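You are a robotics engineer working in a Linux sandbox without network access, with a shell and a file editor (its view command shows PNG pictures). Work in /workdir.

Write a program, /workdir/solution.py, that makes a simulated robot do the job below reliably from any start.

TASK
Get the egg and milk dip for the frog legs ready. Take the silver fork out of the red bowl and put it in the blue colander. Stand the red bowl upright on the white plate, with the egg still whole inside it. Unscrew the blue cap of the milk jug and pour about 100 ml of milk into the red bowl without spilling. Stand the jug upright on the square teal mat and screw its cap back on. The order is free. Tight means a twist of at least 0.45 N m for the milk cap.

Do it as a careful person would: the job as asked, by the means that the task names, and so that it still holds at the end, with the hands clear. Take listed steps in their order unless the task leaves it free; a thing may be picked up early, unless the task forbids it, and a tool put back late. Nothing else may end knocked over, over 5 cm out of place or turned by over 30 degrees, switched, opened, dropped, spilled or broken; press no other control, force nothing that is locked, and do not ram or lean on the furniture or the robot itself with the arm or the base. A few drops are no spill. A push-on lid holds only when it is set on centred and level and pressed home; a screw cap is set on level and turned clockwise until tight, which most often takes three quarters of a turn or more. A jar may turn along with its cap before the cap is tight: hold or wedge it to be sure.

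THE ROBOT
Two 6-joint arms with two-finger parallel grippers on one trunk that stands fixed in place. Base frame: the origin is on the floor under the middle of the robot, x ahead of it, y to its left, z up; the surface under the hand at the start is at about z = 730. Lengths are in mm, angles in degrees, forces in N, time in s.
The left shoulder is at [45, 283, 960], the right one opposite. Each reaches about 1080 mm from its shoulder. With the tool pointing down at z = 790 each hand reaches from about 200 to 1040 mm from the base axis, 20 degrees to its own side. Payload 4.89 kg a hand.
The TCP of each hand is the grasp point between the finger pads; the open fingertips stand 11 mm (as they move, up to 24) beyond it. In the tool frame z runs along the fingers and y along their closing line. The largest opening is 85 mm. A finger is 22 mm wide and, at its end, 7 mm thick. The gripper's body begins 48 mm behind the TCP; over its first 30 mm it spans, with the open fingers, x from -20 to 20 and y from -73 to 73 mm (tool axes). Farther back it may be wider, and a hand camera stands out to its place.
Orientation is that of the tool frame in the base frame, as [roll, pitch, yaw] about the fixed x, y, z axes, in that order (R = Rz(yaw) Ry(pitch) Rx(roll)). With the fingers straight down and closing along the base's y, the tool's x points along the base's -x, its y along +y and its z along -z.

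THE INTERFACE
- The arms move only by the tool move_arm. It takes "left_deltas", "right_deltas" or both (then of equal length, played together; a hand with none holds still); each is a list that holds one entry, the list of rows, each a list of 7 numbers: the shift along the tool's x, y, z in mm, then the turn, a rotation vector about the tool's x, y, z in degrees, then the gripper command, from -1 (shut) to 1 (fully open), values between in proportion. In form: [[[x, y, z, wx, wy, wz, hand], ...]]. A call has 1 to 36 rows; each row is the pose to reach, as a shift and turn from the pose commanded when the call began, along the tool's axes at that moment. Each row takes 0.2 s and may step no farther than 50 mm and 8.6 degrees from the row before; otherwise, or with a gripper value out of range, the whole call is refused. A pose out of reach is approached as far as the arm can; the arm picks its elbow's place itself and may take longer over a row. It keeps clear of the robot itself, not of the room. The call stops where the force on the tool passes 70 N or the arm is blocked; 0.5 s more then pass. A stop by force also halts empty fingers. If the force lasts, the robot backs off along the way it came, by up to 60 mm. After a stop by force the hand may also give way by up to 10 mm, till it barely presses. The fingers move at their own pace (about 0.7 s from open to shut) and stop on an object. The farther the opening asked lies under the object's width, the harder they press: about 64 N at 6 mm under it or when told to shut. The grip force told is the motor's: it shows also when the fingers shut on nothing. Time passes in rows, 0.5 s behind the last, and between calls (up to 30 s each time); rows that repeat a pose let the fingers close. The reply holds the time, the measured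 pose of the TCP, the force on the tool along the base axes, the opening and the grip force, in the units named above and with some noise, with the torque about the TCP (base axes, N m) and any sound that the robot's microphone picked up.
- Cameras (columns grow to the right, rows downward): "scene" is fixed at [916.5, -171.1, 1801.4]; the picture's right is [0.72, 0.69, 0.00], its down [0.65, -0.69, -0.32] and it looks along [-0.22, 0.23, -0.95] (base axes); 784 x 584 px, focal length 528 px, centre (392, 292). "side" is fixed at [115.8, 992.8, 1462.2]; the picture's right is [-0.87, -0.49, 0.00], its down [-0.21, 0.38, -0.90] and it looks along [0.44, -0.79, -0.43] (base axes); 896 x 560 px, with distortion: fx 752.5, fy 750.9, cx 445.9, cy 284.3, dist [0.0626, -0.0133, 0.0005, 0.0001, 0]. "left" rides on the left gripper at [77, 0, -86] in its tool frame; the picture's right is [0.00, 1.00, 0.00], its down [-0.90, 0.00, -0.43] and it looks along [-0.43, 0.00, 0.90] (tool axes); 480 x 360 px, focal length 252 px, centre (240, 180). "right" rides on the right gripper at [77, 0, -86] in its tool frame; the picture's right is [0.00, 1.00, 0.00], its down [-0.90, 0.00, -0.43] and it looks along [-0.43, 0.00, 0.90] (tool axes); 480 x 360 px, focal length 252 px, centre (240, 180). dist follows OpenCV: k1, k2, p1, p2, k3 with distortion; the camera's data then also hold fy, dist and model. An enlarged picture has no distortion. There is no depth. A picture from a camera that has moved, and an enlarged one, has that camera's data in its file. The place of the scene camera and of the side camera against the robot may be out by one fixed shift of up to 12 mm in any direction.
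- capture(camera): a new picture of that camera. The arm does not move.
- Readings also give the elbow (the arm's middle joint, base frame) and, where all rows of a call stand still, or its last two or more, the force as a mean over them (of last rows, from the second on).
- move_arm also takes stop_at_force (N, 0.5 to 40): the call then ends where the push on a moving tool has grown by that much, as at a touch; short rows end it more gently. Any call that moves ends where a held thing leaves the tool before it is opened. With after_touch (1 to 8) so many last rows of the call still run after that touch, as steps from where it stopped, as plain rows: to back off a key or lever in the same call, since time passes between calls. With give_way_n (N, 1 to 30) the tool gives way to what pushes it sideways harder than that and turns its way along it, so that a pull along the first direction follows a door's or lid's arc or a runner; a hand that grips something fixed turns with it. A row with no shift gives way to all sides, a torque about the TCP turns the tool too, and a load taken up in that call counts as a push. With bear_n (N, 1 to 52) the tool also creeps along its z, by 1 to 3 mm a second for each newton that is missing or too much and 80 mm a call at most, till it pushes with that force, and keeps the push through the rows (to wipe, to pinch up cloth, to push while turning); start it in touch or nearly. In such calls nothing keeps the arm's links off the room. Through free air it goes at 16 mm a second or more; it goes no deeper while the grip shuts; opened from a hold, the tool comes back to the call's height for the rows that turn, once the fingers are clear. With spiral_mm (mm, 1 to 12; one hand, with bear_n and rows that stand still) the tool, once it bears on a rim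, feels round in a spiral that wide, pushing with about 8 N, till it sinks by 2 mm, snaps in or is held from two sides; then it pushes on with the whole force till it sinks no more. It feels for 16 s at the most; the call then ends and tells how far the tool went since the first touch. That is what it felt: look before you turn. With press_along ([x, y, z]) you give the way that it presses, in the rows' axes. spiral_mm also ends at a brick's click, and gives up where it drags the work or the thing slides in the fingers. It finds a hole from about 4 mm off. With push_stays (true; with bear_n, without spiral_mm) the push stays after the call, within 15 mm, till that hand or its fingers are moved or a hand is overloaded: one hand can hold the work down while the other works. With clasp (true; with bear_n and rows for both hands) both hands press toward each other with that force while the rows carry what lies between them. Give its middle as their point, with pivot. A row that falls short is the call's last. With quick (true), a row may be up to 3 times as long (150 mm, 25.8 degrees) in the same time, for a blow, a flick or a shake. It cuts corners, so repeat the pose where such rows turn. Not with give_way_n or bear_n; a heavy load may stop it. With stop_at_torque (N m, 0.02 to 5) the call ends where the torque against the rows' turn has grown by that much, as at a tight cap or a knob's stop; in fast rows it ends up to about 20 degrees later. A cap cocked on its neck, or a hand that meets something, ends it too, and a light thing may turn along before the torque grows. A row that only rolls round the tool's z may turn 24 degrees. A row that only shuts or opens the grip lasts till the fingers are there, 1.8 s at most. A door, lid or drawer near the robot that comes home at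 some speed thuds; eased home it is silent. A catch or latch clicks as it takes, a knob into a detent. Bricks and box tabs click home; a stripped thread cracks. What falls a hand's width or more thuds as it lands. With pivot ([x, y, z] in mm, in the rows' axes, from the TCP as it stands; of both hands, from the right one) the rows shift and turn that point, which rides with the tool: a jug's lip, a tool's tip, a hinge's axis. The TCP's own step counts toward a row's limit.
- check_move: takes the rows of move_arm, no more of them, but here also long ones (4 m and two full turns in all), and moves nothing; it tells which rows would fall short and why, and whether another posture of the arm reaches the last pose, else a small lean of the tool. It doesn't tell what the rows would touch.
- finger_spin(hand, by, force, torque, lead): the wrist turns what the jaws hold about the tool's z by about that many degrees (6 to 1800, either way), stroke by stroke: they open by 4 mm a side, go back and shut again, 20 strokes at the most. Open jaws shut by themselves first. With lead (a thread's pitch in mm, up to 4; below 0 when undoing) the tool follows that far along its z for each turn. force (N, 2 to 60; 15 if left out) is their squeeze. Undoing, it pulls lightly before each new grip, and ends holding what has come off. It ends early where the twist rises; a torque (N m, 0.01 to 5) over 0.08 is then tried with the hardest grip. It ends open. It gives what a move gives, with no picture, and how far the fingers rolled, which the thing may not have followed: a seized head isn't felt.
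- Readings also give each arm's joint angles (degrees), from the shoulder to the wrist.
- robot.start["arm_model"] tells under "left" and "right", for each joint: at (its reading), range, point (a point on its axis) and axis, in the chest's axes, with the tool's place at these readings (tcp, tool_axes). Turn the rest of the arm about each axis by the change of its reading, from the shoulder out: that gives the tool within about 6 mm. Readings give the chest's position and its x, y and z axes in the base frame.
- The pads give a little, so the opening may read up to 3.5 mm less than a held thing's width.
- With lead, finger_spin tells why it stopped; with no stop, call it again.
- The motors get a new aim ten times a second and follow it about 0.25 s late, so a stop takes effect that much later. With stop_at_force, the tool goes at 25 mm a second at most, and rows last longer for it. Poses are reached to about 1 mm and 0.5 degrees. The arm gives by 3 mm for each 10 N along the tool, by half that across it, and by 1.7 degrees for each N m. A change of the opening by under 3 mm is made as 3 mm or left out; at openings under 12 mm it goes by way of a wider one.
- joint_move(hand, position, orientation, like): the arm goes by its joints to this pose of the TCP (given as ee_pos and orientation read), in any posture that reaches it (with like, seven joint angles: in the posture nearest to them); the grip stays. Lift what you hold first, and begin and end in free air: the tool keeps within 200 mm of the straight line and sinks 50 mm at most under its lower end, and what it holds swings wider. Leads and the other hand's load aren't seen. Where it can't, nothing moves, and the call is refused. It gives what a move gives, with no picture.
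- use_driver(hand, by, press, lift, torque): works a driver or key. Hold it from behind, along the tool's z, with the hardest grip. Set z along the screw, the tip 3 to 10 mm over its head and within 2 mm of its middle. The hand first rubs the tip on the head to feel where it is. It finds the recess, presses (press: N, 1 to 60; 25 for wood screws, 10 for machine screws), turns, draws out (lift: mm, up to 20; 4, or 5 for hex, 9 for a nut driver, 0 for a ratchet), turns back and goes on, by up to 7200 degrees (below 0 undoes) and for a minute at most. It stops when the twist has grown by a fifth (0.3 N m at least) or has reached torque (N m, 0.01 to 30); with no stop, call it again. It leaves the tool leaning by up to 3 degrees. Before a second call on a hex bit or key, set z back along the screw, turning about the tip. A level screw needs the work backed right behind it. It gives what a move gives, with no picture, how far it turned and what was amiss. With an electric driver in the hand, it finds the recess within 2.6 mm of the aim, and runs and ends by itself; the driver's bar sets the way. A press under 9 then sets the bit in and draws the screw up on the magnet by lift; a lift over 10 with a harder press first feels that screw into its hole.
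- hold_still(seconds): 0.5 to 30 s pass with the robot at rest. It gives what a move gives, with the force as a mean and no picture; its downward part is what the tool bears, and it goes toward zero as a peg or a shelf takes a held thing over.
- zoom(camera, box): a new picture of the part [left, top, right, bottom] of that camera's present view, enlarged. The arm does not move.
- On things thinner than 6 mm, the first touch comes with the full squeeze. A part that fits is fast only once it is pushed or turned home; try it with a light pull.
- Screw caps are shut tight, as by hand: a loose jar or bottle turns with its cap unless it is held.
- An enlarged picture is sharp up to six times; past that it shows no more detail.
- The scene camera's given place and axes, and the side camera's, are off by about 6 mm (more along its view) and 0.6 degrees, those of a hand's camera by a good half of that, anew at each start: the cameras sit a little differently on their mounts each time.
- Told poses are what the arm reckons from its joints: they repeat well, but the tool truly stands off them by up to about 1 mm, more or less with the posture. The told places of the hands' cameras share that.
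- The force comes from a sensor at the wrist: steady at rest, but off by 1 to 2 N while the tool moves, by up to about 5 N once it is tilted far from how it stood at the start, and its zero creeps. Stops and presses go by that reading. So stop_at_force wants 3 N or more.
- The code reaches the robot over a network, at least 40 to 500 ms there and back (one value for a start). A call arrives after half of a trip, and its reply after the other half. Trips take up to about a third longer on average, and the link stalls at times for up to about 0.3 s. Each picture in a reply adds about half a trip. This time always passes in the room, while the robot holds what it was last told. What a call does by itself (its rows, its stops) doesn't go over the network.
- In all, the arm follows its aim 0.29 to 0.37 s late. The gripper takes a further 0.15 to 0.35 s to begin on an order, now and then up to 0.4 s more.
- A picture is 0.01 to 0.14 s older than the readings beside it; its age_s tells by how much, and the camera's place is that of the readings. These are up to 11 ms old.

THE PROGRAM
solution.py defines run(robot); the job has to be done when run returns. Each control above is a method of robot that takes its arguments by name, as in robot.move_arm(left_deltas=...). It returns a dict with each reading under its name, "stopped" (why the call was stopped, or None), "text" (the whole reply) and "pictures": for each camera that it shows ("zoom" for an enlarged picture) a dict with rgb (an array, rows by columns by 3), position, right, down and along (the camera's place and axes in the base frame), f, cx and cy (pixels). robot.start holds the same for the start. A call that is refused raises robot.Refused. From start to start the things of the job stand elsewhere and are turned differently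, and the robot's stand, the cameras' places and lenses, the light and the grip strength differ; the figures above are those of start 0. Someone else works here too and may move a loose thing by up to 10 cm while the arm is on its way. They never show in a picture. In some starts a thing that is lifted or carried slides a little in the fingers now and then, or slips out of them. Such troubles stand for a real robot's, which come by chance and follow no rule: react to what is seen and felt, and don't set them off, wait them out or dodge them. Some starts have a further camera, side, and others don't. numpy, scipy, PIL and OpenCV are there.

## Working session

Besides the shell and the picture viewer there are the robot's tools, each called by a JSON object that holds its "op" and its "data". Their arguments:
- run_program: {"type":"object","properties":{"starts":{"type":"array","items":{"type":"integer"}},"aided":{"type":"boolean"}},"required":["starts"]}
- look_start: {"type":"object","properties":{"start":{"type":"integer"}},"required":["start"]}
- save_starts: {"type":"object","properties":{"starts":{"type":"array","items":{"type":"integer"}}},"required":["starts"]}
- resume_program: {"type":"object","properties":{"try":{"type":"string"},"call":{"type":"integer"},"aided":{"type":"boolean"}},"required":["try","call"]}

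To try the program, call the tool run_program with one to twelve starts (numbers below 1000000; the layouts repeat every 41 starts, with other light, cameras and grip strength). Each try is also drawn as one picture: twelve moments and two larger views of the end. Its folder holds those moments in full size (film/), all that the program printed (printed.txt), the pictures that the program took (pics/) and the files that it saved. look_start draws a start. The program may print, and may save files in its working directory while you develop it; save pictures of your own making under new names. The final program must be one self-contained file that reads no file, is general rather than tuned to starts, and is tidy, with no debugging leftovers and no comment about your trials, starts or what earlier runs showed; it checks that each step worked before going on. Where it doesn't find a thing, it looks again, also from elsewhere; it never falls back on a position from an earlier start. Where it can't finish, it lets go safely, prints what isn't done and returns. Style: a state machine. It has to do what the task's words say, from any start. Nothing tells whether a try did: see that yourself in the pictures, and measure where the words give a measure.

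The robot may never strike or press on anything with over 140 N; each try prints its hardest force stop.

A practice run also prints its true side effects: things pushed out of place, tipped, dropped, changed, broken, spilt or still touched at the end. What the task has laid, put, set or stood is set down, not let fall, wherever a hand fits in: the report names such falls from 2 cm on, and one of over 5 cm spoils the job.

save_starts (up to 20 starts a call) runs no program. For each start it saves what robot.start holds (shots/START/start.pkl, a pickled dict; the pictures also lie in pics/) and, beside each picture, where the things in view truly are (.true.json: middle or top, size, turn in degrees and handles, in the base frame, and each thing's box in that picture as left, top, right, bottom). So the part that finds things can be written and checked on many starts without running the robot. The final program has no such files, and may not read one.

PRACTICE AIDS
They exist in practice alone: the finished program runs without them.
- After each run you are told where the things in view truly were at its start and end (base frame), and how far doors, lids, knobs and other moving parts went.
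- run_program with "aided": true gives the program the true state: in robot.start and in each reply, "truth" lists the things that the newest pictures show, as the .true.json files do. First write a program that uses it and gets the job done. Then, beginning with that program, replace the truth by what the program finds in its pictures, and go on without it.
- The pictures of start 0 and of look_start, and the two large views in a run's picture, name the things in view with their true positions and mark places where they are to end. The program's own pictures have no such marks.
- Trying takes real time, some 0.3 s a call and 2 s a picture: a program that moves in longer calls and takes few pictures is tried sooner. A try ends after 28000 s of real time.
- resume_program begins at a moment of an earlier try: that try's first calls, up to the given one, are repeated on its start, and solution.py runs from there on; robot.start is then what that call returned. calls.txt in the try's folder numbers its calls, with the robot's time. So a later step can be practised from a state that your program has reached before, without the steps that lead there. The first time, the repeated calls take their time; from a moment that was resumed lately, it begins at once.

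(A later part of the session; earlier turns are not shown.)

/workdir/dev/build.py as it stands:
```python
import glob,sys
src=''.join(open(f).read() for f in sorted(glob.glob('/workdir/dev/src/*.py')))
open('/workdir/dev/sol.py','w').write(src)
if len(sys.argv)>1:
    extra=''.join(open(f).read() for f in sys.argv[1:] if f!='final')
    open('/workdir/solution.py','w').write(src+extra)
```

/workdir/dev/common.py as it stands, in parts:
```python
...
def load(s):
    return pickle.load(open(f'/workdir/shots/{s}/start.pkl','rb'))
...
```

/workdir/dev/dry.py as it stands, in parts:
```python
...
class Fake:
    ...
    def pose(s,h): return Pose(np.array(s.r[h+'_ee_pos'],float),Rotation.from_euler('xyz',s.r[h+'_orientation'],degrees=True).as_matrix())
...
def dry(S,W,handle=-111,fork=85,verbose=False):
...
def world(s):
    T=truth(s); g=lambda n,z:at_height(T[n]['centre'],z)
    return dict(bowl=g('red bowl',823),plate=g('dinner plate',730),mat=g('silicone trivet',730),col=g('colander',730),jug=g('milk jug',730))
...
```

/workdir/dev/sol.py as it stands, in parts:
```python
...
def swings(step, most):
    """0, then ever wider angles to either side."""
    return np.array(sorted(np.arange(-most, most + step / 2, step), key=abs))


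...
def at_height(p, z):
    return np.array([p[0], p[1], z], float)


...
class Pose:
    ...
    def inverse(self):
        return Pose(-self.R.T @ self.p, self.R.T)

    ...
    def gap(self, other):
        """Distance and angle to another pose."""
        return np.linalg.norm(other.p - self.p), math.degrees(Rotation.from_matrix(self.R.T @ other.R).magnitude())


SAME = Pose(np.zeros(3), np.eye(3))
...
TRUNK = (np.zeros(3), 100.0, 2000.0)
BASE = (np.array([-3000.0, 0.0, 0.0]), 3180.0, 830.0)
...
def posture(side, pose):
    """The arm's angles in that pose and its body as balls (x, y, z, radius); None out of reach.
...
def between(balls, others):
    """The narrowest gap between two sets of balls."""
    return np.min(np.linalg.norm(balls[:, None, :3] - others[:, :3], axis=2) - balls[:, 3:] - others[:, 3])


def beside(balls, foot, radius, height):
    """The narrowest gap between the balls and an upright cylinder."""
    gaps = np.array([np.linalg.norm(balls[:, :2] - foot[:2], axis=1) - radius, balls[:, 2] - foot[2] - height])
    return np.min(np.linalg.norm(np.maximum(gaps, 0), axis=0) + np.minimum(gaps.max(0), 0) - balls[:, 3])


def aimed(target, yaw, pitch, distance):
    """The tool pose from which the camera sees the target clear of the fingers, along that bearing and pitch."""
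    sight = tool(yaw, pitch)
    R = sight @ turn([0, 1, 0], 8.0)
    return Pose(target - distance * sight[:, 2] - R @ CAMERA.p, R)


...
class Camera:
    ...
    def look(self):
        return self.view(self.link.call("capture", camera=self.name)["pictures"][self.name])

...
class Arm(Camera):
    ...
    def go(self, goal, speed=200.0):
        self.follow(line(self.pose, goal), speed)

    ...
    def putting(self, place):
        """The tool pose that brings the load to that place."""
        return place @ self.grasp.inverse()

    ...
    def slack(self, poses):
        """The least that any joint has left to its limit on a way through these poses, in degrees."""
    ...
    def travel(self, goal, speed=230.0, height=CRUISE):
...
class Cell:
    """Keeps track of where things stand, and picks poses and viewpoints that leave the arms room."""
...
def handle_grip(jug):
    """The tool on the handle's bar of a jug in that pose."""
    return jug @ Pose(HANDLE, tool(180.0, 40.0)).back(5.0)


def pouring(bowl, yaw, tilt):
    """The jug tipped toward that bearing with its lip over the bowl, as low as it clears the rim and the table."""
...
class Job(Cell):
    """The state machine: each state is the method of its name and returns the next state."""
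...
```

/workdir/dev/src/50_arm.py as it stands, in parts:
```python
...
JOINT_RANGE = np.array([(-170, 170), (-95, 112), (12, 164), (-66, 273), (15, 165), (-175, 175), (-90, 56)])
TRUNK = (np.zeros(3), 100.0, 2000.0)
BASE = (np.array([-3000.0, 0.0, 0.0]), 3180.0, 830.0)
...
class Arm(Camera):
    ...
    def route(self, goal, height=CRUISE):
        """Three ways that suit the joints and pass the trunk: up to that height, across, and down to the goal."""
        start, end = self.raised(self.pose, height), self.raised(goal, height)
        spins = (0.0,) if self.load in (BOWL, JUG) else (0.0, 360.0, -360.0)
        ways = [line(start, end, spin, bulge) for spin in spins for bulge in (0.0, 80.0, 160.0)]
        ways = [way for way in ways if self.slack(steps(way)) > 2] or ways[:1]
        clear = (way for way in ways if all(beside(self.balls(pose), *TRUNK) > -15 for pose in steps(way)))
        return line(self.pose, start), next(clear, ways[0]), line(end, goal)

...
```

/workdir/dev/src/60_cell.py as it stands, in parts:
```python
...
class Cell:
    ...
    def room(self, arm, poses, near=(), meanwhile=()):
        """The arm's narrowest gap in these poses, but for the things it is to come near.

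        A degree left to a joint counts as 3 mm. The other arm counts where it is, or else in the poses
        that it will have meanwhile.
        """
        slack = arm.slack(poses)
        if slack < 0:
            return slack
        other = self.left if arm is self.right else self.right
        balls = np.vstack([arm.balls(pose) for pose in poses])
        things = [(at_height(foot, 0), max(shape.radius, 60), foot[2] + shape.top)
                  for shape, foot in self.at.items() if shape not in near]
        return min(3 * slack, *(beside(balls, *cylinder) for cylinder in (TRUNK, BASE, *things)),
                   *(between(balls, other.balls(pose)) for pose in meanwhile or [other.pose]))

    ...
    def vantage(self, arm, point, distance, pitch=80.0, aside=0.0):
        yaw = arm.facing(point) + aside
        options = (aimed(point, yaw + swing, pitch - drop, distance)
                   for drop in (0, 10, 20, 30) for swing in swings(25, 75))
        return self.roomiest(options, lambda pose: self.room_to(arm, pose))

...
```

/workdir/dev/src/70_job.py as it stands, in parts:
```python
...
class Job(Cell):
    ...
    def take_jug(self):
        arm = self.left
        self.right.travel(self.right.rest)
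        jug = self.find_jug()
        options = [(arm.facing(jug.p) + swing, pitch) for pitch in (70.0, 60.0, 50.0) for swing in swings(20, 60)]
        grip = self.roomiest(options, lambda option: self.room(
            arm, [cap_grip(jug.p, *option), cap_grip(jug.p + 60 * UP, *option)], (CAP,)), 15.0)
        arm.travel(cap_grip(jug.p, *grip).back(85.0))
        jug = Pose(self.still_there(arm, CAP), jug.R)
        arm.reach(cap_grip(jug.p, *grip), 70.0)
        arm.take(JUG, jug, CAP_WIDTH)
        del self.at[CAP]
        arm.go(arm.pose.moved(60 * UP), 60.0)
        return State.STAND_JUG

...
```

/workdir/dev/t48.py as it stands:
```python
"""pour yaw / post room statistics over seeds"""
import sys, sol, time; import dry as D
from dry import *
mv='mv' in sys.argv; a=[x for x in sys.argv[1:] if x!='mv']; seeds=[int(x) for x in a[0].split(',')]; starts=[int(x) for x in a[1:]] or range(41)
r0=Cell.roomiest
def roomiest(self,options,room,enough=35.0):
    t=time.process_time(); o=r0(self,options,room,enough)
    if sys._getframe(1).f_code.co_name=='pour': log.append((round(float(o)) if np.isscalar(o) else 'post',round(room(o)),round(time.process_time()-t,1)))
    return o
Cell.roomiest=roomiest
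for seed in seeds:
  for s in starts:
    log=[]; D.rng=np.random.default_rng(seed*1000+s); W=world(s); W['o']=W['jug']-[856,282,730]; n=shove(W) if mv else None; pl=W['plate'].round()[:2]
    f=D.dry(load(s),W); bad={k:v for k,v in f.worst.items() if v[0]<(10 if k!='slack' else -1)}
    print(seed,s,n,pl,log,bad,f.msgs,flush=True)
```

```bash
cd /workdir/dev; tail -1 out/d31a.txt; cat > t59.py <<'EOF'
import sys, sol; import dry as D
from dry import *
s=int(sys.argv[1]); D.rng=np.random.default_rng(int(sys.argv[2])); W=world(s); W['o']=W['jug']-[856,282,730]
if len(sys.argv)>3: W['plate']=W['plate']+[float(sys.argv[3]),float(sys.argv[4]),0]
print({k:np.round(v) for k,v in W.items()})
def parts(self,arm,poses,near=(),meanwhile=()):
    sl=arm.slack(poses)
    if sl<0: return ('slack',round(max(sl,-999)))
    other=self.left if arm is self.right else self.right
    balls=np.vstack([arm.balls(p) for p in poses])
    d={'slack':3*sl,'trunk':beside(balls,*TRUNK),'base':beside(balls,*BASE),'other':min(between(balls,other.balls(p)) for p in meanwhile or [other.pose])}
    for sh,f in self.at.items():
        if sh not in near: d[sh.name]=beside(balls,at_height(f,0),max(sh.radius,60),f[2]+sh.top)
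    return {k:round(v) for k,v in d.items() if v<60}
r0=Cell.room
def room(self,arm,poses,near=(),meanwhile=()):
    if sys._getframe(1).f_code.co_name=='room' and sys._getframe(3).f_code.co_name=='pour' and arm.side<0:
        print(round(sys._getframe(1).f_locals['yaw']),parts(self,arm,poses,near,meanwhile),[posture(-1,p)[0].round().tolist() if posture(-1,p) else None for p in (poses[0],poses[-1])])
    return r0(self,arm,poses,near,meanwhile)
Cell.room=room
f=D.dry(load(s),W); print(f.msgs)
EOF
python3 t59.py 2 31002
```

```text
31 20 None [328.   0.] [(72, 36, 1.2), ('post', 25, 0.8)] {} []
{'bowl': array([ 857., -220.,  823.]), 'plate': array([360., 152., 730.]), 'mat': array([576.,  60., 730.]), 'col': array([820.,  91., 730.]), 'jug': array([856., 282., 730.]), 'o': array([0., 0., 0.])}
50 {'trunk': 16, 'base': -4} [[50.0, 14.0, 98.0, 101.0, 90.0, -0.0, 13.0], [50.0, 51.0, 50.0, 45.0, 90.0, -0.0, 10.0]]
45 {'trunk': 19, 'base': -12} [[51.0, 14.0, 97.0, 101.0, 89.0, 5.0, 13.0], [50.0, 51.0, 51.0, 46.0, 86.0, 2.0, 10.0]]
55 {'trunk': 12, 'base': 4} [[50.0, 13.0, 98.0, 101.0, 91.0, -6.0, 13.0], [51.0, 52.0, 49.0, 45.0, 93.0, -2.0, 10.0]]
40 {'trunk': 22, 'base': -20} [[52.0, 14.0, 97.0, 102.0, 88.0, 11.0, 13.0], [49.0, 50.0, 52.0, 46.0, 83.0, 4.0, 10.0]]
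60 {'trunk': 8, 'base': 18} [[49.0, 13.0, 98.0, 102.0, 92.0, -11.0, 13.0], [52.0, 52.0, 49.0, 45.0, 96.0, -5.0, 10.0]]
35 {'trunk': 23, 'base': -20} [[52.0, 15.0, 97.0, 102.0, 87.0, 16.0, 13.0], [48.0, 49.0, 53.0, 47.0, 80.0, 7.0, 10.0]]
65 {'trunk': 4, 'base': 36} [[49.0, 13.0, 98.0, 102.0, 93.0, -17.0, 13.0], [53.0, 52.0, 49.0, 46.0, 100.0, -7.0, 10.0]]
30 {'trunk': 19, 'base': -23} [[53.0, 15.0, 96.0, 102.0, 86.0, 22.0, 13.0], [47.0, 48.0, 55.0, 49.0, 76.0, 9.0, 10.0]]
70 {'trunk': 0, 'base': 55} [[48.0, 14.0, 98.0, 102.0, 93.0, -22.0, 13.0], [54.0, 51.0, 50.0, 46.0, 103.0, -10.0, 10.0]]
25 {'trunk': 17, 'base': -25} [[53.0, 15.0, 96.0, 103.0, 85.0, 27.0, 13.0], [46.0, 47.0, 57.0, 50.0, 73.0, 12.0, 10.0]]
75 {'trunk': -6} [[48.0, 14.0, 98.0, 103.0, 94.0, -28.0, 13.0], [55.0, 51.0, 51.0, 47.0, 107.0, -12.0, 10.0]]
20 {'trunk': 21, 'base': -29} [[54.0, 16.0, 95.0, 103.0, 84.0, 33.0, 13.0], [45.0, 46.0, 59.0, 52.0, 69.0, 14.0, 10.0]]
80 {'trunk': -11} [[47.0, 14.0, 98.0, 103.0, 95.0, -33.0, 13.0], [56.0, 50.0, 52.0, 49.0, 110.0, -15.0, 10.0]]
15 {'trunk': 17, 'base': -29} [[54.0, 17.0, 94.0, 104.0, 84.0, 38.0, 13.0], [44.0, 45.0, 62.0, 55.0, 66.0, 17.0, 10.0]]
85 {'trunk': -16} [[47.0, 14.0, 97.0, 104.0, 96.0, -39.0, 13.0], [57.0, 49.0, 54.0, 51.0, 113.0, -17.0, 10.0]]
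10 {'trunk': 21, 'base': -29} [[55.0, 17.0, 94.0, 104.0, 83.0, 44.0, 13.0], [43.0, 44.0, 65.0, 57.0, 63.0, 20.0, 10.0]]
90 {'trunk': -21} [[46.0, 15.0, 97.0, 104.0, 97.0, -44.0, 13.0], [57.0, 48.0, 56.0, 53.0, 117.0, -20.0, 10.0]]
5 {'trunk': 30, 'base': -29} [[55.0, 18.0, 93.0, 105.0, 82.0, 49.0, 13.0], [43.0, 42.0, 67.0, 60.0, 60.0, 23.0, 11.0]]
95 {'trunk': -24} [[46.0, 15.0, 97.0, 105.0, 97.0, -50.0, 13.0], [58.0, 47.0, 58.0, 56.0, 120.0, -23.0, 10.0]]
0 {'trunk': 39, 'base': -29, 'other': 57} [[56.0, 19.0, 92.0, 105.0, 82.0, 55.0, 13.0], [42.0, 41.0, 70.0, 63.0, 56.0, 26.0, 11.0]]
100 {'trunk': -27, 'other': 48} [[45.0, 16.0, 96.0, 106.0, 98.0, -55.0, 13.0], [59.0, 46.0, 60.0, 59.0, 123.0, -27.0, 10.0]]
-5 {'trunk': 42, 'base': -29, 'other': 39} [[56.0, 20.0, 91.0, 106.0, 81.0, 60.0, 12.0], [41.0, 39.0, 73.0, 67.0, 53.0, 30.0, 11.0]]
-10 {'trunk': 44, 'base': -27, 'other': 22} [[56.0, 20.0, 90.0, 107.0, 81.0, 65.0, 12.0], [41.0, 38.0, 77.0, 71.0, 50.0, 34.0, 11.0]]
-15 {'trunk': 45, 'base': -27, 'other': 1} [[56.0, 21.0, 89.0, 108.0, 81.0, 70.0, 12.0], [40.0, 36.0, 80.0, 75.0, 47.0, 38.0, 11.0]]
[]
```

```bash
cd /workdir/dev; cat > chk.py <<'EOF'

def run(robot):
    j = Job(robot)
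    l, r = j.left, j.right
    l.travel(l.rest); r.travel(r.rest)
    r.grasp = handle_grip(SAME).inverse()
    def rows(poses):
        here = r.pose.inverse()
        return [[*(here @ p).p.tolist(), *Rotation.from_matrix((here @ p).R).as_rotvec(degrees=True).tolist(), 1.0] for p in poses]
    bowl = np.array([360.0, 152.0, 736.0])
    r.travel(r.putting(pouring(bowl, 60.0, 60.0)))
    for b in ((360, 152), (330, 200), (300, 150), (300, 60), (360, 250)):
        for yaw in (60, 70, 80, 90, 100):
            bowl = np.array([*b, 736.0])
            poses = [r.putting(pouring(bowl, yaw, t)) for t in (60.0, 84.0, 95.0, 106.0)]
            t = robot.check_move(right_deltas=[rows(poses)])["text"]
            print(b, yaw, [round(beside(r.balls(p), *TRUNK)) for p in poses], round(r.slack(poses)), t[:230].replace("\n", " "))
    r.travel(r.rest)
EOF
python3 build.py chk.py
```

```text
(no output)
```

{"op": "run_program", "data": {"starts": [2]}}

```text
start 2: the program crashed; ended at 19 s after 28 calls; force stops 0; side effects: none; picture: runs/044_start2/film.png
truly, at the start (base frame, mm): fork middle [845.0, -195.0, 877.0], turned 85.0 degrees; colander middle [820.0, 91.0, 780.0], turned -90.0 degrees; red bowl middle [857.0, -220.0, 861.0], turned -90.0 degrees; dinner plate middle [360.0, 152.0, 742.0], turned -74.0 degrees; milk jug middle [856.0, 282.0, 854.0], turned -66.0 degrees; silicone trivet middle [576.0, 60.0, 732.0], turned -17.0 degrees; heat knob middle [585.0, -390.0, 772.0], turned to 0.0 degrees (shut 0.0, open 240.0); cast iron skillet middle [857.0, -179.0, 844.0], turned 73.0 degrees; hot plate middle [770.0, -275.0, 774.0], turned -90.0 degrees
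truly, at the end (base frame, mm): fork middle [845.0, -195.0, 877.0], turned 85.0 degrees; colander middle [820.0, 91.0, 780.0], turned -90.0 degrees; red bowl middle [857.0, -220.0, 861.0], turned -90.0 degrees; dinner plate middle [360.0, 152.0, 742.0], turned -74.0 degrees; milk jug middle [856.0, 282.0, 854.0], turned -66.0 degrees; silicone trivet middle [576.0, 60.0, 732.0], turned -17.0 degrees; dial middle [510.0, 450.0, 778.0], turned to 0.0 degrees (shut 0.0, open 355.0); kitchen scale tare button middle [484.0, 565.0, 749.0], slid to -0.0 (shut 0.0, open 2.0)
truly, parts that move: heat knob turns from 0 (shut) to 240 (open) degrees: 0 at the start, 0 to 0 on the way, 0 at the end; dial turns from 0 (shut) to 355 (open) degrees: 0 at the start, 0 to 0 on the way, 0 at the end; kitchen scale tare button slides from 0 (shut) to 2 (open) mm: -0 at the start, -0 to -0 on the way, -0 at the end
(360, 152) 60 [78, 24, 10, 8] 37 every row is in reach
(360, 152) 70 [87, 23, 5, 1] 38 every row is in reach
(360, 152) 80 [93, 22, 0, -10] 40 every row is in reach
(360, 152) 90 [89, 22, -3, -20] 43 every row is in reach
(360, 152) 100 [85, 22, -4, -27] 42 every row is in reach
(330, 200) 60 [66, 2, -11, -12] 26 every row is in reach
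(330, 200) 70 [74, 0, -18, -20] 26 every row is in reach
(330, 200) 80 [76, -1, -23, -30] 28 every row is in reach
(330, 200) 90 [73, -1, -27, -41] 32 every row is in reach
(330, 200) 100 [69, -1, -29, -50] 37 every row is in reach
(300, 150) 60 [21, 26, 0, -11] 42 every row is in reach
(300, 150) 70 [29, 25, -5, -21] 42 every row is in reach
(300, 150) 80 [39, 25, -7, -30] 42 every row is in reach
(300, 150) 90 [50, 26, -8, -36] 42 every row is in reach
(300, 150) 100 [61, 28, -7, -39] 42 every row is in reach
(300, 60) 60 [13, 74, 40, 17] 39 every row is in reach
(300, 60) 70 [24, 74, 38, 10] 39 every row is in reach
(300, 60) 80 [34, 75, 38, 6] 39 every row is in reach
(300, 60) 90 [45, 65, 40, 4] 40 every row is in reach
(300, 60) 100 [55, 56, 44, 7] 40 every row is in reach
Traceback (most recent call last):
  File "solution.py", line 1639, in run
    print(b, yaw, [round(beside(r.balls(p), *TRUNK)) for p in poses], round(r.slack(poses)), t[:230].replace("\n", " "))
                                                                      ~~~~~^^^^^^^^^^^^^^^^
OverflowError: cannot convert float infinity to integer
```

View /workdir/start0/pics/000_side.png

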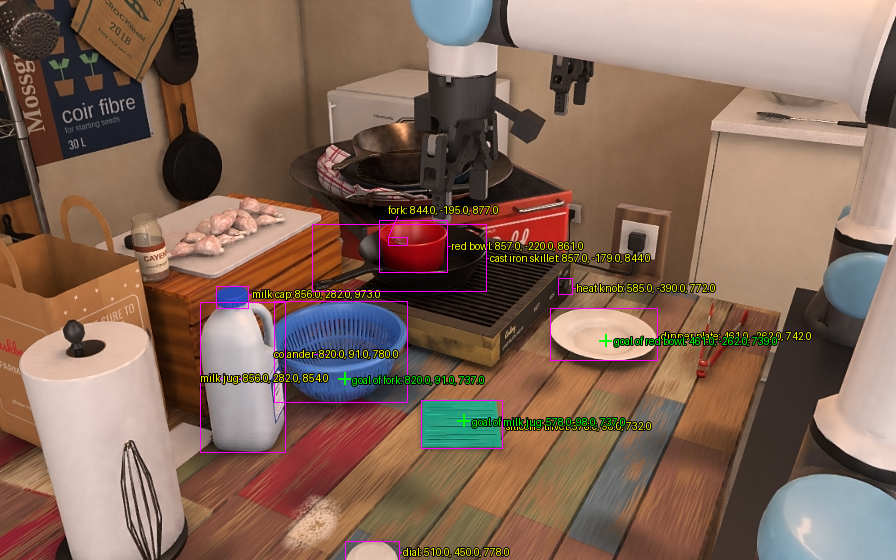

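```bash
cd /workdir/runs; grep -ihE "trunk|itself|own body|clear of" */log.txt */printed.txt 2>/dev/null | cut -c1-420 | sort | uniq | head -20; grep -ilE "trunk|itself|own body|clear of" */log.txt */printed.txt 2>/dev/null
```

```text
    print(b, yaw, [round(beside(r.balls(p), *TRUNK)) for p in poses], round(r.slack(poses)), t[:230].replace("\n", " "))
044_start2/printed.txt
```

```bash
cd /workdir/runs; grep -hE "STOP|REFUSED" */log.txt | grep -vE "force on the tool changed|come off|torque asked" | cut -c1-330 | head -12; echo; cat */printed.txt | grep -E "^[A-Z_]+: " | sed -E 's/[0-9]+/N/g' | cut -c1-150 | sort | uniq -c | sort -rn | head -40; grep -n -i "trunk" /workdir/dev/*.py | grep -v "^/workdir/dev/sol" | cut -c1-160 | head
```

```text
122 t295.7 move_arm  play<follow<go<take_jug<run<run left p[899, 181, 1048] w13.6 g1.8 F[0.6, 1.4, 0.8] M[-0.18, 0.13, -0.07] STOP stopped in row 10 (left hand): the held thing left the tool; the commanded pose is now the measured one
269 t630.3 move_arm  play<follow<go<take_jug<run<<module> left p[666, 115, 1044] w0.0 g4.1 F[0.3, 1.4, 0.2] M[-0.19, 0.07, -0.07] STOP stopped in row 8 (left hand): the held thing left the tool; the commanded pose is now the measured one
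112 t229.4 move_arm  play<follow<stand_jug<run<run<<module> left p[740, 234, 1048] w12.5 g2.0 F[-0.6, 0.1, -0.6] M[0.0, -0.12, -0.02] STOP stopped in row 9 (left hand): the held thing left the tool; the commanded pose is now the measured one
113 t258.6 move_arm  play<follow<stand_jug<run<run<<module> left p[642, 195, 1048] w0.0 g17.0 F[-0.4, -0.3, -0.5] M[0.08, -0.07, 0.06] STOP stopped in row 12 (left hand): the held thing left the tool; the commanded pose is now the measured one
109 t249.8 move_arm  play<follow<go<take_jug<run<run left p[948, 232, 1047] w20.9 g2.1 F[-0.9, -0.9, -0.6] M[0.07, -0.15, 0.05] STOP stopped in row 9 (left hand): the held thing left the tool; the commanded pose is now the measured one
57 t113.7 move_arm  play<follow<go<take_bowl<run<run right p[793, -271, 970] w0.0 g46.5 F[-0.4, 1.0, 0.8] M[-0.11, -0.04, 0.02] STOP stopped in row 10 (right hand): the held thing left the tool; the commanded pose is now the measured one
143 t346.2 move_arm  play<follow<go<carry_jug<pour<run right p[415, 181, 1028] w0.0 g45.3 F[-1.9, -3.2, 0.5] M[0.25, -0.19, -0.02] STOP stopped in row 10 (right hand): the held thing left the tool; the commanded pose is now the measured one
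238 t468.7 move_arm  play<wriggle<screw_on<run<run<<module> left p[632, 338, 990] w42.3 g45.5 F[-0.7, 0.0, 2.1] M[0.09, -0.1, 0.02] STOP stopped in row 3 (left hand): it sank and bears again, or is held from two sides; the commanded pose is now the measured one || the left tool went since the first touch: [-0.5, 1.5, -8.4]
109 t235.4 move_arm  play<follow<go<take_jug<run<run left p[849, 232, 1043] w13.2 g1.3 F[0.1, 0.4, 0.0] M[-0.06, 0.03, -0.03] STOP stopped in row 8 (left hand): the held thing left the tool; the commanded pose is now the measured one
167 t388.9 finger_spin  spin<unscrew<run<run<<module><_run_code left p[704, 230, 997] w63.6 g0.1 F[-0.8, -0.2, -0.9] M[0.04, -0.11, -0.02] STOP it turns too hard, or the strokes slip, at about 1.33 N m fingers rolled=-11.0 || fingers rolled: -11.0 || strokes: 2
178 t424.9 finger_spin  spin<unscrew<run<run<<module><_run_code left p[697, 235, 997] w63.2 g0.0 F[-0.6, -0.1, 0.4] M[0.02, -0.07, 0.0] STOP it turns too hard, or the strokes slip, at about 1.31 N m fingers rolled=-11.0 || fingers rolled: -11.0 || strokes: 2
189 t461.0 finger_spin  spin<unscrew<run<run<<module><_run_code left p[689, 240, 997] w63.6 g0.0 F[-0.1, -0.8, -0.2] M[0.11, 0.01, -0.02] STOP it turns too hard, or the strokes slip, at about 1.43 N m fingers rolled=-12.0 || fingers rolled: -12.0 || strokes: 2

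     10 STAND_BOWL: the bowl came to rest N mm above the plate's well
     10 FETCH_FORK: the fingers shut to N mm and missed the silver fork
      6 TAKE_FORK: the red bowl is no longer where it was
      6 SCREW_ON: the cap didn't go over the jug's neck
      6 LAY_FORK: the silver fork slipped out of the fingers
      5 UNSCREW: the cap didn't come off: it turns too hard, or the strokes slip, at about N.N N m
      5 STAND_JUG: the milk jug slipped out of the fingers
      5 STAND_JUG: the jug doesn't stand on the middle of the mat
      5 SCREW_ON: nothing is to be felt under the jug's cap
      5 RETURN_JUG: the jug came to rest -N mm off the mat
      5 POUR: the left arm fell short by N mm and N degrees
      5 POUR: the jug's cap slipped out of the fingers
      5 LAY_FORK: the fork met something above the colander's bottom
      5 FETCH_FORK: the fork is nowhere to be seen
      5 FETCH_CAP: the fallen cap is nowhere to be seen
      5 FETCH_CAP: the fallen cap can't be made out
      5 FETCH_CAP: no pose leaves the arm room
      4 TAKE_JUG: the milk jug slipped out of the fingers
      4 TAKE_FORK: the fork isn't to be seen in the bowl
      4 SCREW_ON: the cap came to rest N mm off its seat
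      4 HOLD_JUG: no pose leaves the arm room
      2 TAKE_BOWL: the red bowl slipped out of the fingers
      2 SCREW_ON: the jug's cap slipped out of the fingers
      2 SCREW_ON: the cap has slid in the fingers, and is left on the neck to be taken anew
      2 RETURN_JUG: the right arm fell short by N mm and N degrees
      2 RETURN_JUG: the left arm fell short by N mm and N degrees
      2 POUR: injected
      1 STAND_JUG: no pose leaves the arm room
      1 SCREW_ON: injected overturned cap
      1 RETURN_JUG: the milk jug slipped out of the fingers
      1 RETURN_JUG: the jug doesn't stand on the middle of the mat
      1 RETURN_JUG: no pose leaves the arm room
      1 RECOVER: the right arm fell short by N mm and N degrees
      1 POUR: the milk jug slipped out of the fingers
      1 LAY_FORK: the right arm fell short by N mm and N degrees
      1 LAY_FORK: the fork isn't to be seen in the colander
      1 HOLD_JUG: the jug's handle is out of the right hand's reach
/workdir/dev/chk.py:17:            print(b, yaw, [round(beside(r.balls(p), *TRUNK)) for p in poses], round(r.slack(poses)), t[:230].replace("\n", " "))
/workdir/dev/t41.py:10:    d={'slack':3*sl,'trunk':beside(balls,*TRUNK),'base':beside(balls,*BASE),'other':min(between(balls,other.balls(p)) for p in meanwhile 
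/workdir/dev/t42.py:13:            out.append((round(max(arm.slack([p]),-99)),round(beside(b,*TRUNK)),round(beside(b,*BASE))))
/workdir/dev/t46.py:16:    print(drop,swing,P.p.round(),'room',round(max(j.room_to(arm,P),-999)),'other on route',round(min(between(arm.balls(p),j.right.balls(j
/workdir/dev/t47.py:9:        g=dict(trunk=beside(B,*TRUNK),other=between(B,other.balls(other.pose)),slack=self.slack(route))
/workdir/dev/t49.py:10:    d={'slack':3*sl,'trunk':beside(balls,*TRUNK),'base':beside(balls,*BASE),'other':min(between(balls,other.balls(p)) for p in meanwhile 
/workdir/dev/t59.py:11:    d={'slack':3*sl,'trunk':beside(balls,*TRUNK),'base':beside(balls,*BASE),'other':min(between(balls,other.balls(p)) for p in meanwhile 
```

```bash
cd /workdir/dev; cat > chk.py <<'EOF'

def run(robot):
    j = Job(robot)
    l, r = j.left, j.right
    l.travel(l.rest); r.travel(r.rest)
    r.grasp = handle_grip(SAME).inverse()
    for b, yaw in (((360, 152), 80), ((330, 200), 70), ((300, 150), 90), ((330, 200), 100), ((280, 200), 100)):
        bowl = np.array([*b, 736.0])
        poses = [r.putting(pouring(bowl, yaw, t)) for t in (60.0, 84.0, 95.0, 106.0)]
        try:
            r.go(poses[0], 150.0)
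            for p in poses[1:]:
                r.go(p, 100.0)
                B = r.balls(p)
                k = np.argmin(np.linalg.norm(B[:, :2], axis=1) - B[:, 3])
                print(b, yaw, round(beside(B, *TRUNK)), np.round(B[k]), np.round(r.pose.gap(p), 1), j.link.readings["right_elbow"], j.link.readings["right_ft_force"])
            if b == (330, 200) and yaw == 100: j.scene.look()
            r.go(poses[0], 100.0)
        except Trouble as t:
            print(b, yaw, t, round(beside(r.balls(r.pose), *TRUNK)), j.link.readings["text"][:300])
EOF
python3 build.py chk.py
```

```text
(no output)
```

{"op": "run_program", "data": {"starts": [2]}}

```text
start 2: the program ran to its end; ended at 86 s after 31 calls; force stops 0; side effects: none; picture: runs/045_start2/film.png
truly, at the start (base frame, mm): fork middle [845.0, -195.0, 877.0], turned 85.0 degrees; colander middle [820.0, 91.0, 780.0], turned -90.0 degrees; red bowl middle [857.0, -220.0, 861.0], turned -90.0 degrees; dinner plate middle [360.0, 152.0, 742.0], turned -74.0 degrees; milk jug middle [856.0, 282.0, 854.0], turned -66.0 degrees; silicone trivet middle [576.0, 60.0, 732.0], turned -17.0 degrees; heat knob middle [585.0, -390.0, 772.0], turned to 0.0 degrees (shut 0.0, open 240.0); cast iron skillet middle [857.0, -179.0, 844.0], turned 73.0 degrees; hot plate middle [770.0, -275.0, 774.0], turned -90.0 degrees
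truly, at the end (base frame, mm): fork middle [845.0, -195.0, 877.0], turned 85.0 degrees; colander middle [820.0, 91.0, 780.0], turned -90.0 degrees; red bowl middle [857.0, -220.0, 861.0], turned -90.0 degrees; dinner plate middle [360.0, 152.0, 742.0], turned -74.0 degrees; milk jug middle [856.0, 282.0, 854.0], turned -66.0 degrees; silicone trivet middle [576.0, 60.0, 732.0], turned -17.0 degrees; dial middle [510.0, 450.0, 778.0], turned to 0.0 degrees (shut 0.0, open 355.0); kitchen scale tare button middle [484.0, 565.0, 749.0], slid to -0.0 (shut 0.0, open 2.0)
truly, parts that move: heat knob turns from 0 (shut) to 240 (open) degrees: 0 at the start, 0 to 0 on the way, 0 at the end; dial turns from 0 (shut) to 355 (open) degrees: 0 at the start, 0 to 0 on the way, 0 at the end; kitchen scale tare button slides from 0 (shut) to 2 (open) mm: -0 at the start, -0 to -0 on the way, -0 at the end
(360, 152) 80 22 [  87. -160. 1322.   60.] [0.4 0.2] [191.0, -239.9, 1321.7] [0.1, -0.3, 0.2]
(360, 152) 80 0 [ 109. -117. 1285.   60.] [0.4 0.3] [215.1, -193.0, 1284.1] [0.2, 0.1, -0.5]
(360, 152) 80 -10 [ 131.  -73. 1232.   60.] [0.6 0.3] [239.0, -147.0, 1232.1] [-0.3, 0.0, -0.5]
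(330, 200) 70 0 [  86. -136. 1304.   60.] [1.  0.3] [194.0, -209.0, 1304.0] [-0.3, 0.0, -0.3]
(330, 200) 70 -18 [ 110.  -90. 1257.   60.] [0.6 0.4] [220.9, -160.9, 1256.0] [-0.2, 0.2, -0.5]
(330, 200) 70 -20 [ 103.  -94. 1151.   60.] [0.6 0.2] [245.8, -114.2, 1189.1] [-0.2, 0.5, -0.5]
(300, 150) 90 26 [  52. -179. 1336.   60.] [0.4 0.5] [161.1, -251.9, 1336.9] [0.8, -0.3, -0.5]
(300, 150) 90 -8 [  69. -135. 1304.   60.] [0.2 0.4] [181.9, -201.1, 1303.0] [0.7, -0.4, -0.8]
(300, 150) 90 -36 [  85.  -90. 1260.   60.] [0.5 0.3] [200.0, -154.1, 1260.2] [0.5, -0.7, -0.5]
(330, 200) 100 -1 [  73. -142. 1309.   60.] [0.3 0.1] [183.8, -212.0, 1308.8] [0.6, -1.0, -0.3]
(330, 200) 100 -29 [  83. -101. 1272.   60.] [0.2 0.2] [197.3, -165.9, 1273.1] [0.8, -0.5, -1.0]
(330, 200) 100 -50 [  94.  -58. 1220.   60.] [0.4 0.4] [208.9, -120.1, 1220.9] [0.6, -0.4, -0.9]
(280, 200) 100 1 [  49. -153. 1318.   60.] [0.7 0.1] [163.9, -216.1, 1318.2] [0.6, -0.8, -0.1]
(280, 200) 100 -34 [  59. -111. 1283.   60.] [0.4 0.4] [176.1, -168.2, 1281.8] [0.7, -0.7, -0.6]
(280, 200) 100 -65 [  68.  -66. 1233.   60.] [0.2 0.1] [187.9, -120.0, 1232.1] [1.0, -0.6, -0.6]
```

```bash
cd /workdir/dev; python3 - <<'EOF'
p='src/50_arm.py'; s=open(p).read()
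s=s.replace("TRUNK = (np.zeros(3), 100.0, 2000.0)","TRUNK = (np.zeros(3), 60.0, 2000.0)").replace("*TRUNK) > -15 for pose","*TRUNK) > 25 for pose")
open(p,'w').write(s)
p='src/60_cell.py'; s=open(p).read()
s=s.replace('''        A degree left to a joint counts as 3 mm. The other arm counts where it is, or else in the poses
        that it will have meanwhile.
''','''        A degree left to a joint counts as 3 mm, and the gap to the trunk by half. The other arm counts
        where it is, or else in the poses that it will have meanwhile.
''').replace('''        return min(3 * slack, *(beside(balls, *cylinder) for cylinder in (TRUNK, BASE, *things)),
''','''        return min(3 * slack, beside(balls, *TRUNK) / 2, *(beside(balls, *cylinder) for cylinder in (BASE, *things)),
''')
open(p,'w').write(s)
EOF
python3 build.py; export OMP_NUM_THREADS=1 OPENBLAS_NUM_THREADS=1; (timeout 1500 python3 t48.py 32,33 mv > out/d32.txt 2>&1 &) ; (timeout 1500 python3 t48.py 34,35 mv > out/d34.txt 2>&1 &); sleep 570; cat out/d32.txt out/d34.txt | grep -v "{} \[\]" | cut -c1-330; cat out/d32.txt out/d34.txt | wc -l
```

```text
35 15 jug [562. -64.] [] {} ['TAKE_JUG: no pose leaves the arm room', 'TAKE_JUG: no pose leaves the arm room', 'TAKE_JUG: no pose leaves the arm room', 'TAKE_JUG: no pose leaves the arm room', 'TAKE_JUG: no pose leaves the arm room', 'Not done: the jug on the mat, the milk in the bowl, the cap tight again']
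114
```

```bash
cd /workdir/dev; sleep 200; cat out/d32.txt out/d34.txt | grep -v "{} \[\]" | cut -c1-230; cat out/d32.txt out/d34.txt | wc -l; python3 t41.py 35 15 22 | cut -c1-200
```

```text
35 15 jug [562. -64.] [] {} ['TAKE_JUG: no pose leaves the arm room', 'TAKE_JUG: no pose leaves the arm room', 'TAKE_JUG: no pose leaves the arm room', 'TAKE_JUG: no pose leaves the arm room', 'TAKE_JUG: no pose leaves the arm roo
160
{'bowl': array([ 957., -270.,  823.]), 'plate': array([562., -64., 730.]), 'mat': array([412., 141., 730.]), 'col': array([920.,  41., 730.]), 'jug': array([1052.,  244.,  730.]), 'o': array([100., -5
('left', [1065.0, 286.0, 1104.0], ('slack', -999, [None, None]))
('left', [1073.0, 243.0, 1110.0], ('slack', -999, [None, None]))
('left', [1071.0, 234.0, 1110.0], ('slack', -999, [None, None]))
('left', [1071.0, 252.0, 1110.0], ('slack', -999, [None, None]))
('left', [1065.0, 227.0, 1110.0], ('slack', -999, [None, None]))
('left', [1066.0, 260.0, 1110.0], ('slack', -999, [None, None]))
('left', [1056.0, 223.0, 1110.0], ('slack', -999, [None, None]))
('left', [1058.0, 265.0, 1110.0], ('slack', -999, [None, None]))
('left', [1050.0, 244.0, 1112.0], ('slack', -999, [None, None]))
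('left', [1050.0, 245.0, 1112.0], ('slack', -999, [None, None]))
('left', [1050.0, 244.0, 1112.0], ('slack', -999, [None, None]))
('left', [1051.0, 245.0, 1112.0], ('slack', -999, [None, None]))
('left', [1051.0, 243.0, 1112.0], ('slack', -999, [None, None]))
('left', [1051.0, 246.0, 1112.0], ('slack', -999, [None, None]))
('left', [1051.0, 243.0, 1112.0], ('slack', -999, [None, None]))
('left', [1028.0, 245.0, 1109.0], ('slack', -999, [None, None]))
('left', [1030.0, 255.0, 1109.0], ('slack', -999, [None, None]))
('left', [1029.0, 235.0, 1109.0], ('slack', -999, [None, None]))
('left', [1037.0, 263.0, 1109.0], ('slack', -999, [None, None]))
('left', [1035.0, 226.0, 1109.0], ('slack', -999, [None, None]))
('left', [1046.0, 268.0, 1109.0], ('slack', -999, [None, None]))
('left', [1045.0, 221.0, 1109.0], ('slack', -999, [None, None]))
```

```bash
cd /workdir/dev; python3 - <<'EOF'
p='src/60_cell.py'; s=open(p).read()
s=s.replace('''        options = (aimed(point, yaw + swing, pitch - drop, distance)
                   for drop in (0, 10, 20, 30) for swing in swings(25, 75))
''','''        options = (aimed(point, yaw + swing, slope, distance)
                   for slope in np.arange(pitch, 15, -10)[:5] for swing in swings(25, 75))
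''')
open(p,'w').write(s)
p='src/70_job.py'; s=open(p).read()
s=s.replace("for pitch in (70.0, 60.0, 50.0) for swing in swings(20, 60)]","for pitch in (70, 60, 50, 40) for swing in swings(20, 60)]")
open(p,'w').write(s)
EOF
python3 build.py; for a in "35 15" "10 32" "11 28"; do python3 t48.py ${a% *} ${a#* } mv | cut -c1-260; done
```

```text
35 15 jug [562. -64.] [(23, 70, 0.5), ('post', 70, 0.1)] {} []
10 32 jug [ 517. -192.] [(11, 70, 0.5), ('post', 70, 0.1)] {} []
11 28 jug [ 473. -103.] [(23, 40, 0.6), ('post', 70, 0.1)] {} []
```

```bash
cd /workdir/dev; cat > lint.py <<'EOF'
import re,ast,collections
s=open('/workdir/dev/sol.py').read()
for i,l in enumerate(s.split('\n'),1):
    if len(l)>120: print('long',i,len(l))
t=ast.parse(s); names=set()
for n in ast.walk(t):
    if isinstance(n,(ast.FunctionDef,ast.ClassDef)): names.add(n.name)
    elif isinstance(n,ast.Name) and isinstance(n.ctx,ast.Store): names.add(n.id)
    elif isinstance(n,ast.Attribute) and isinstance(n.ctx,ast.Store): names.add(n.attr)
    elif isinstance(n,ast.alias): names.add((n.asname or n.name))
    elif isinstance(n,ast.arg): names.add(n.arg)
for n in sorted(names):
    if len(re.findall(r'\b'+n+r'\b',s))<2 and n.upper() not in s: print('unused?',n)
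print(len(s.split('\n')),'lines')
EOF
python3 lint.py; python3 -m pyflakes sol.py 2>&1 | head; python3 build.py dbg.py
```

```text
unused? __matmul__
1623 lines
python3.13: No module named pyflakes
```

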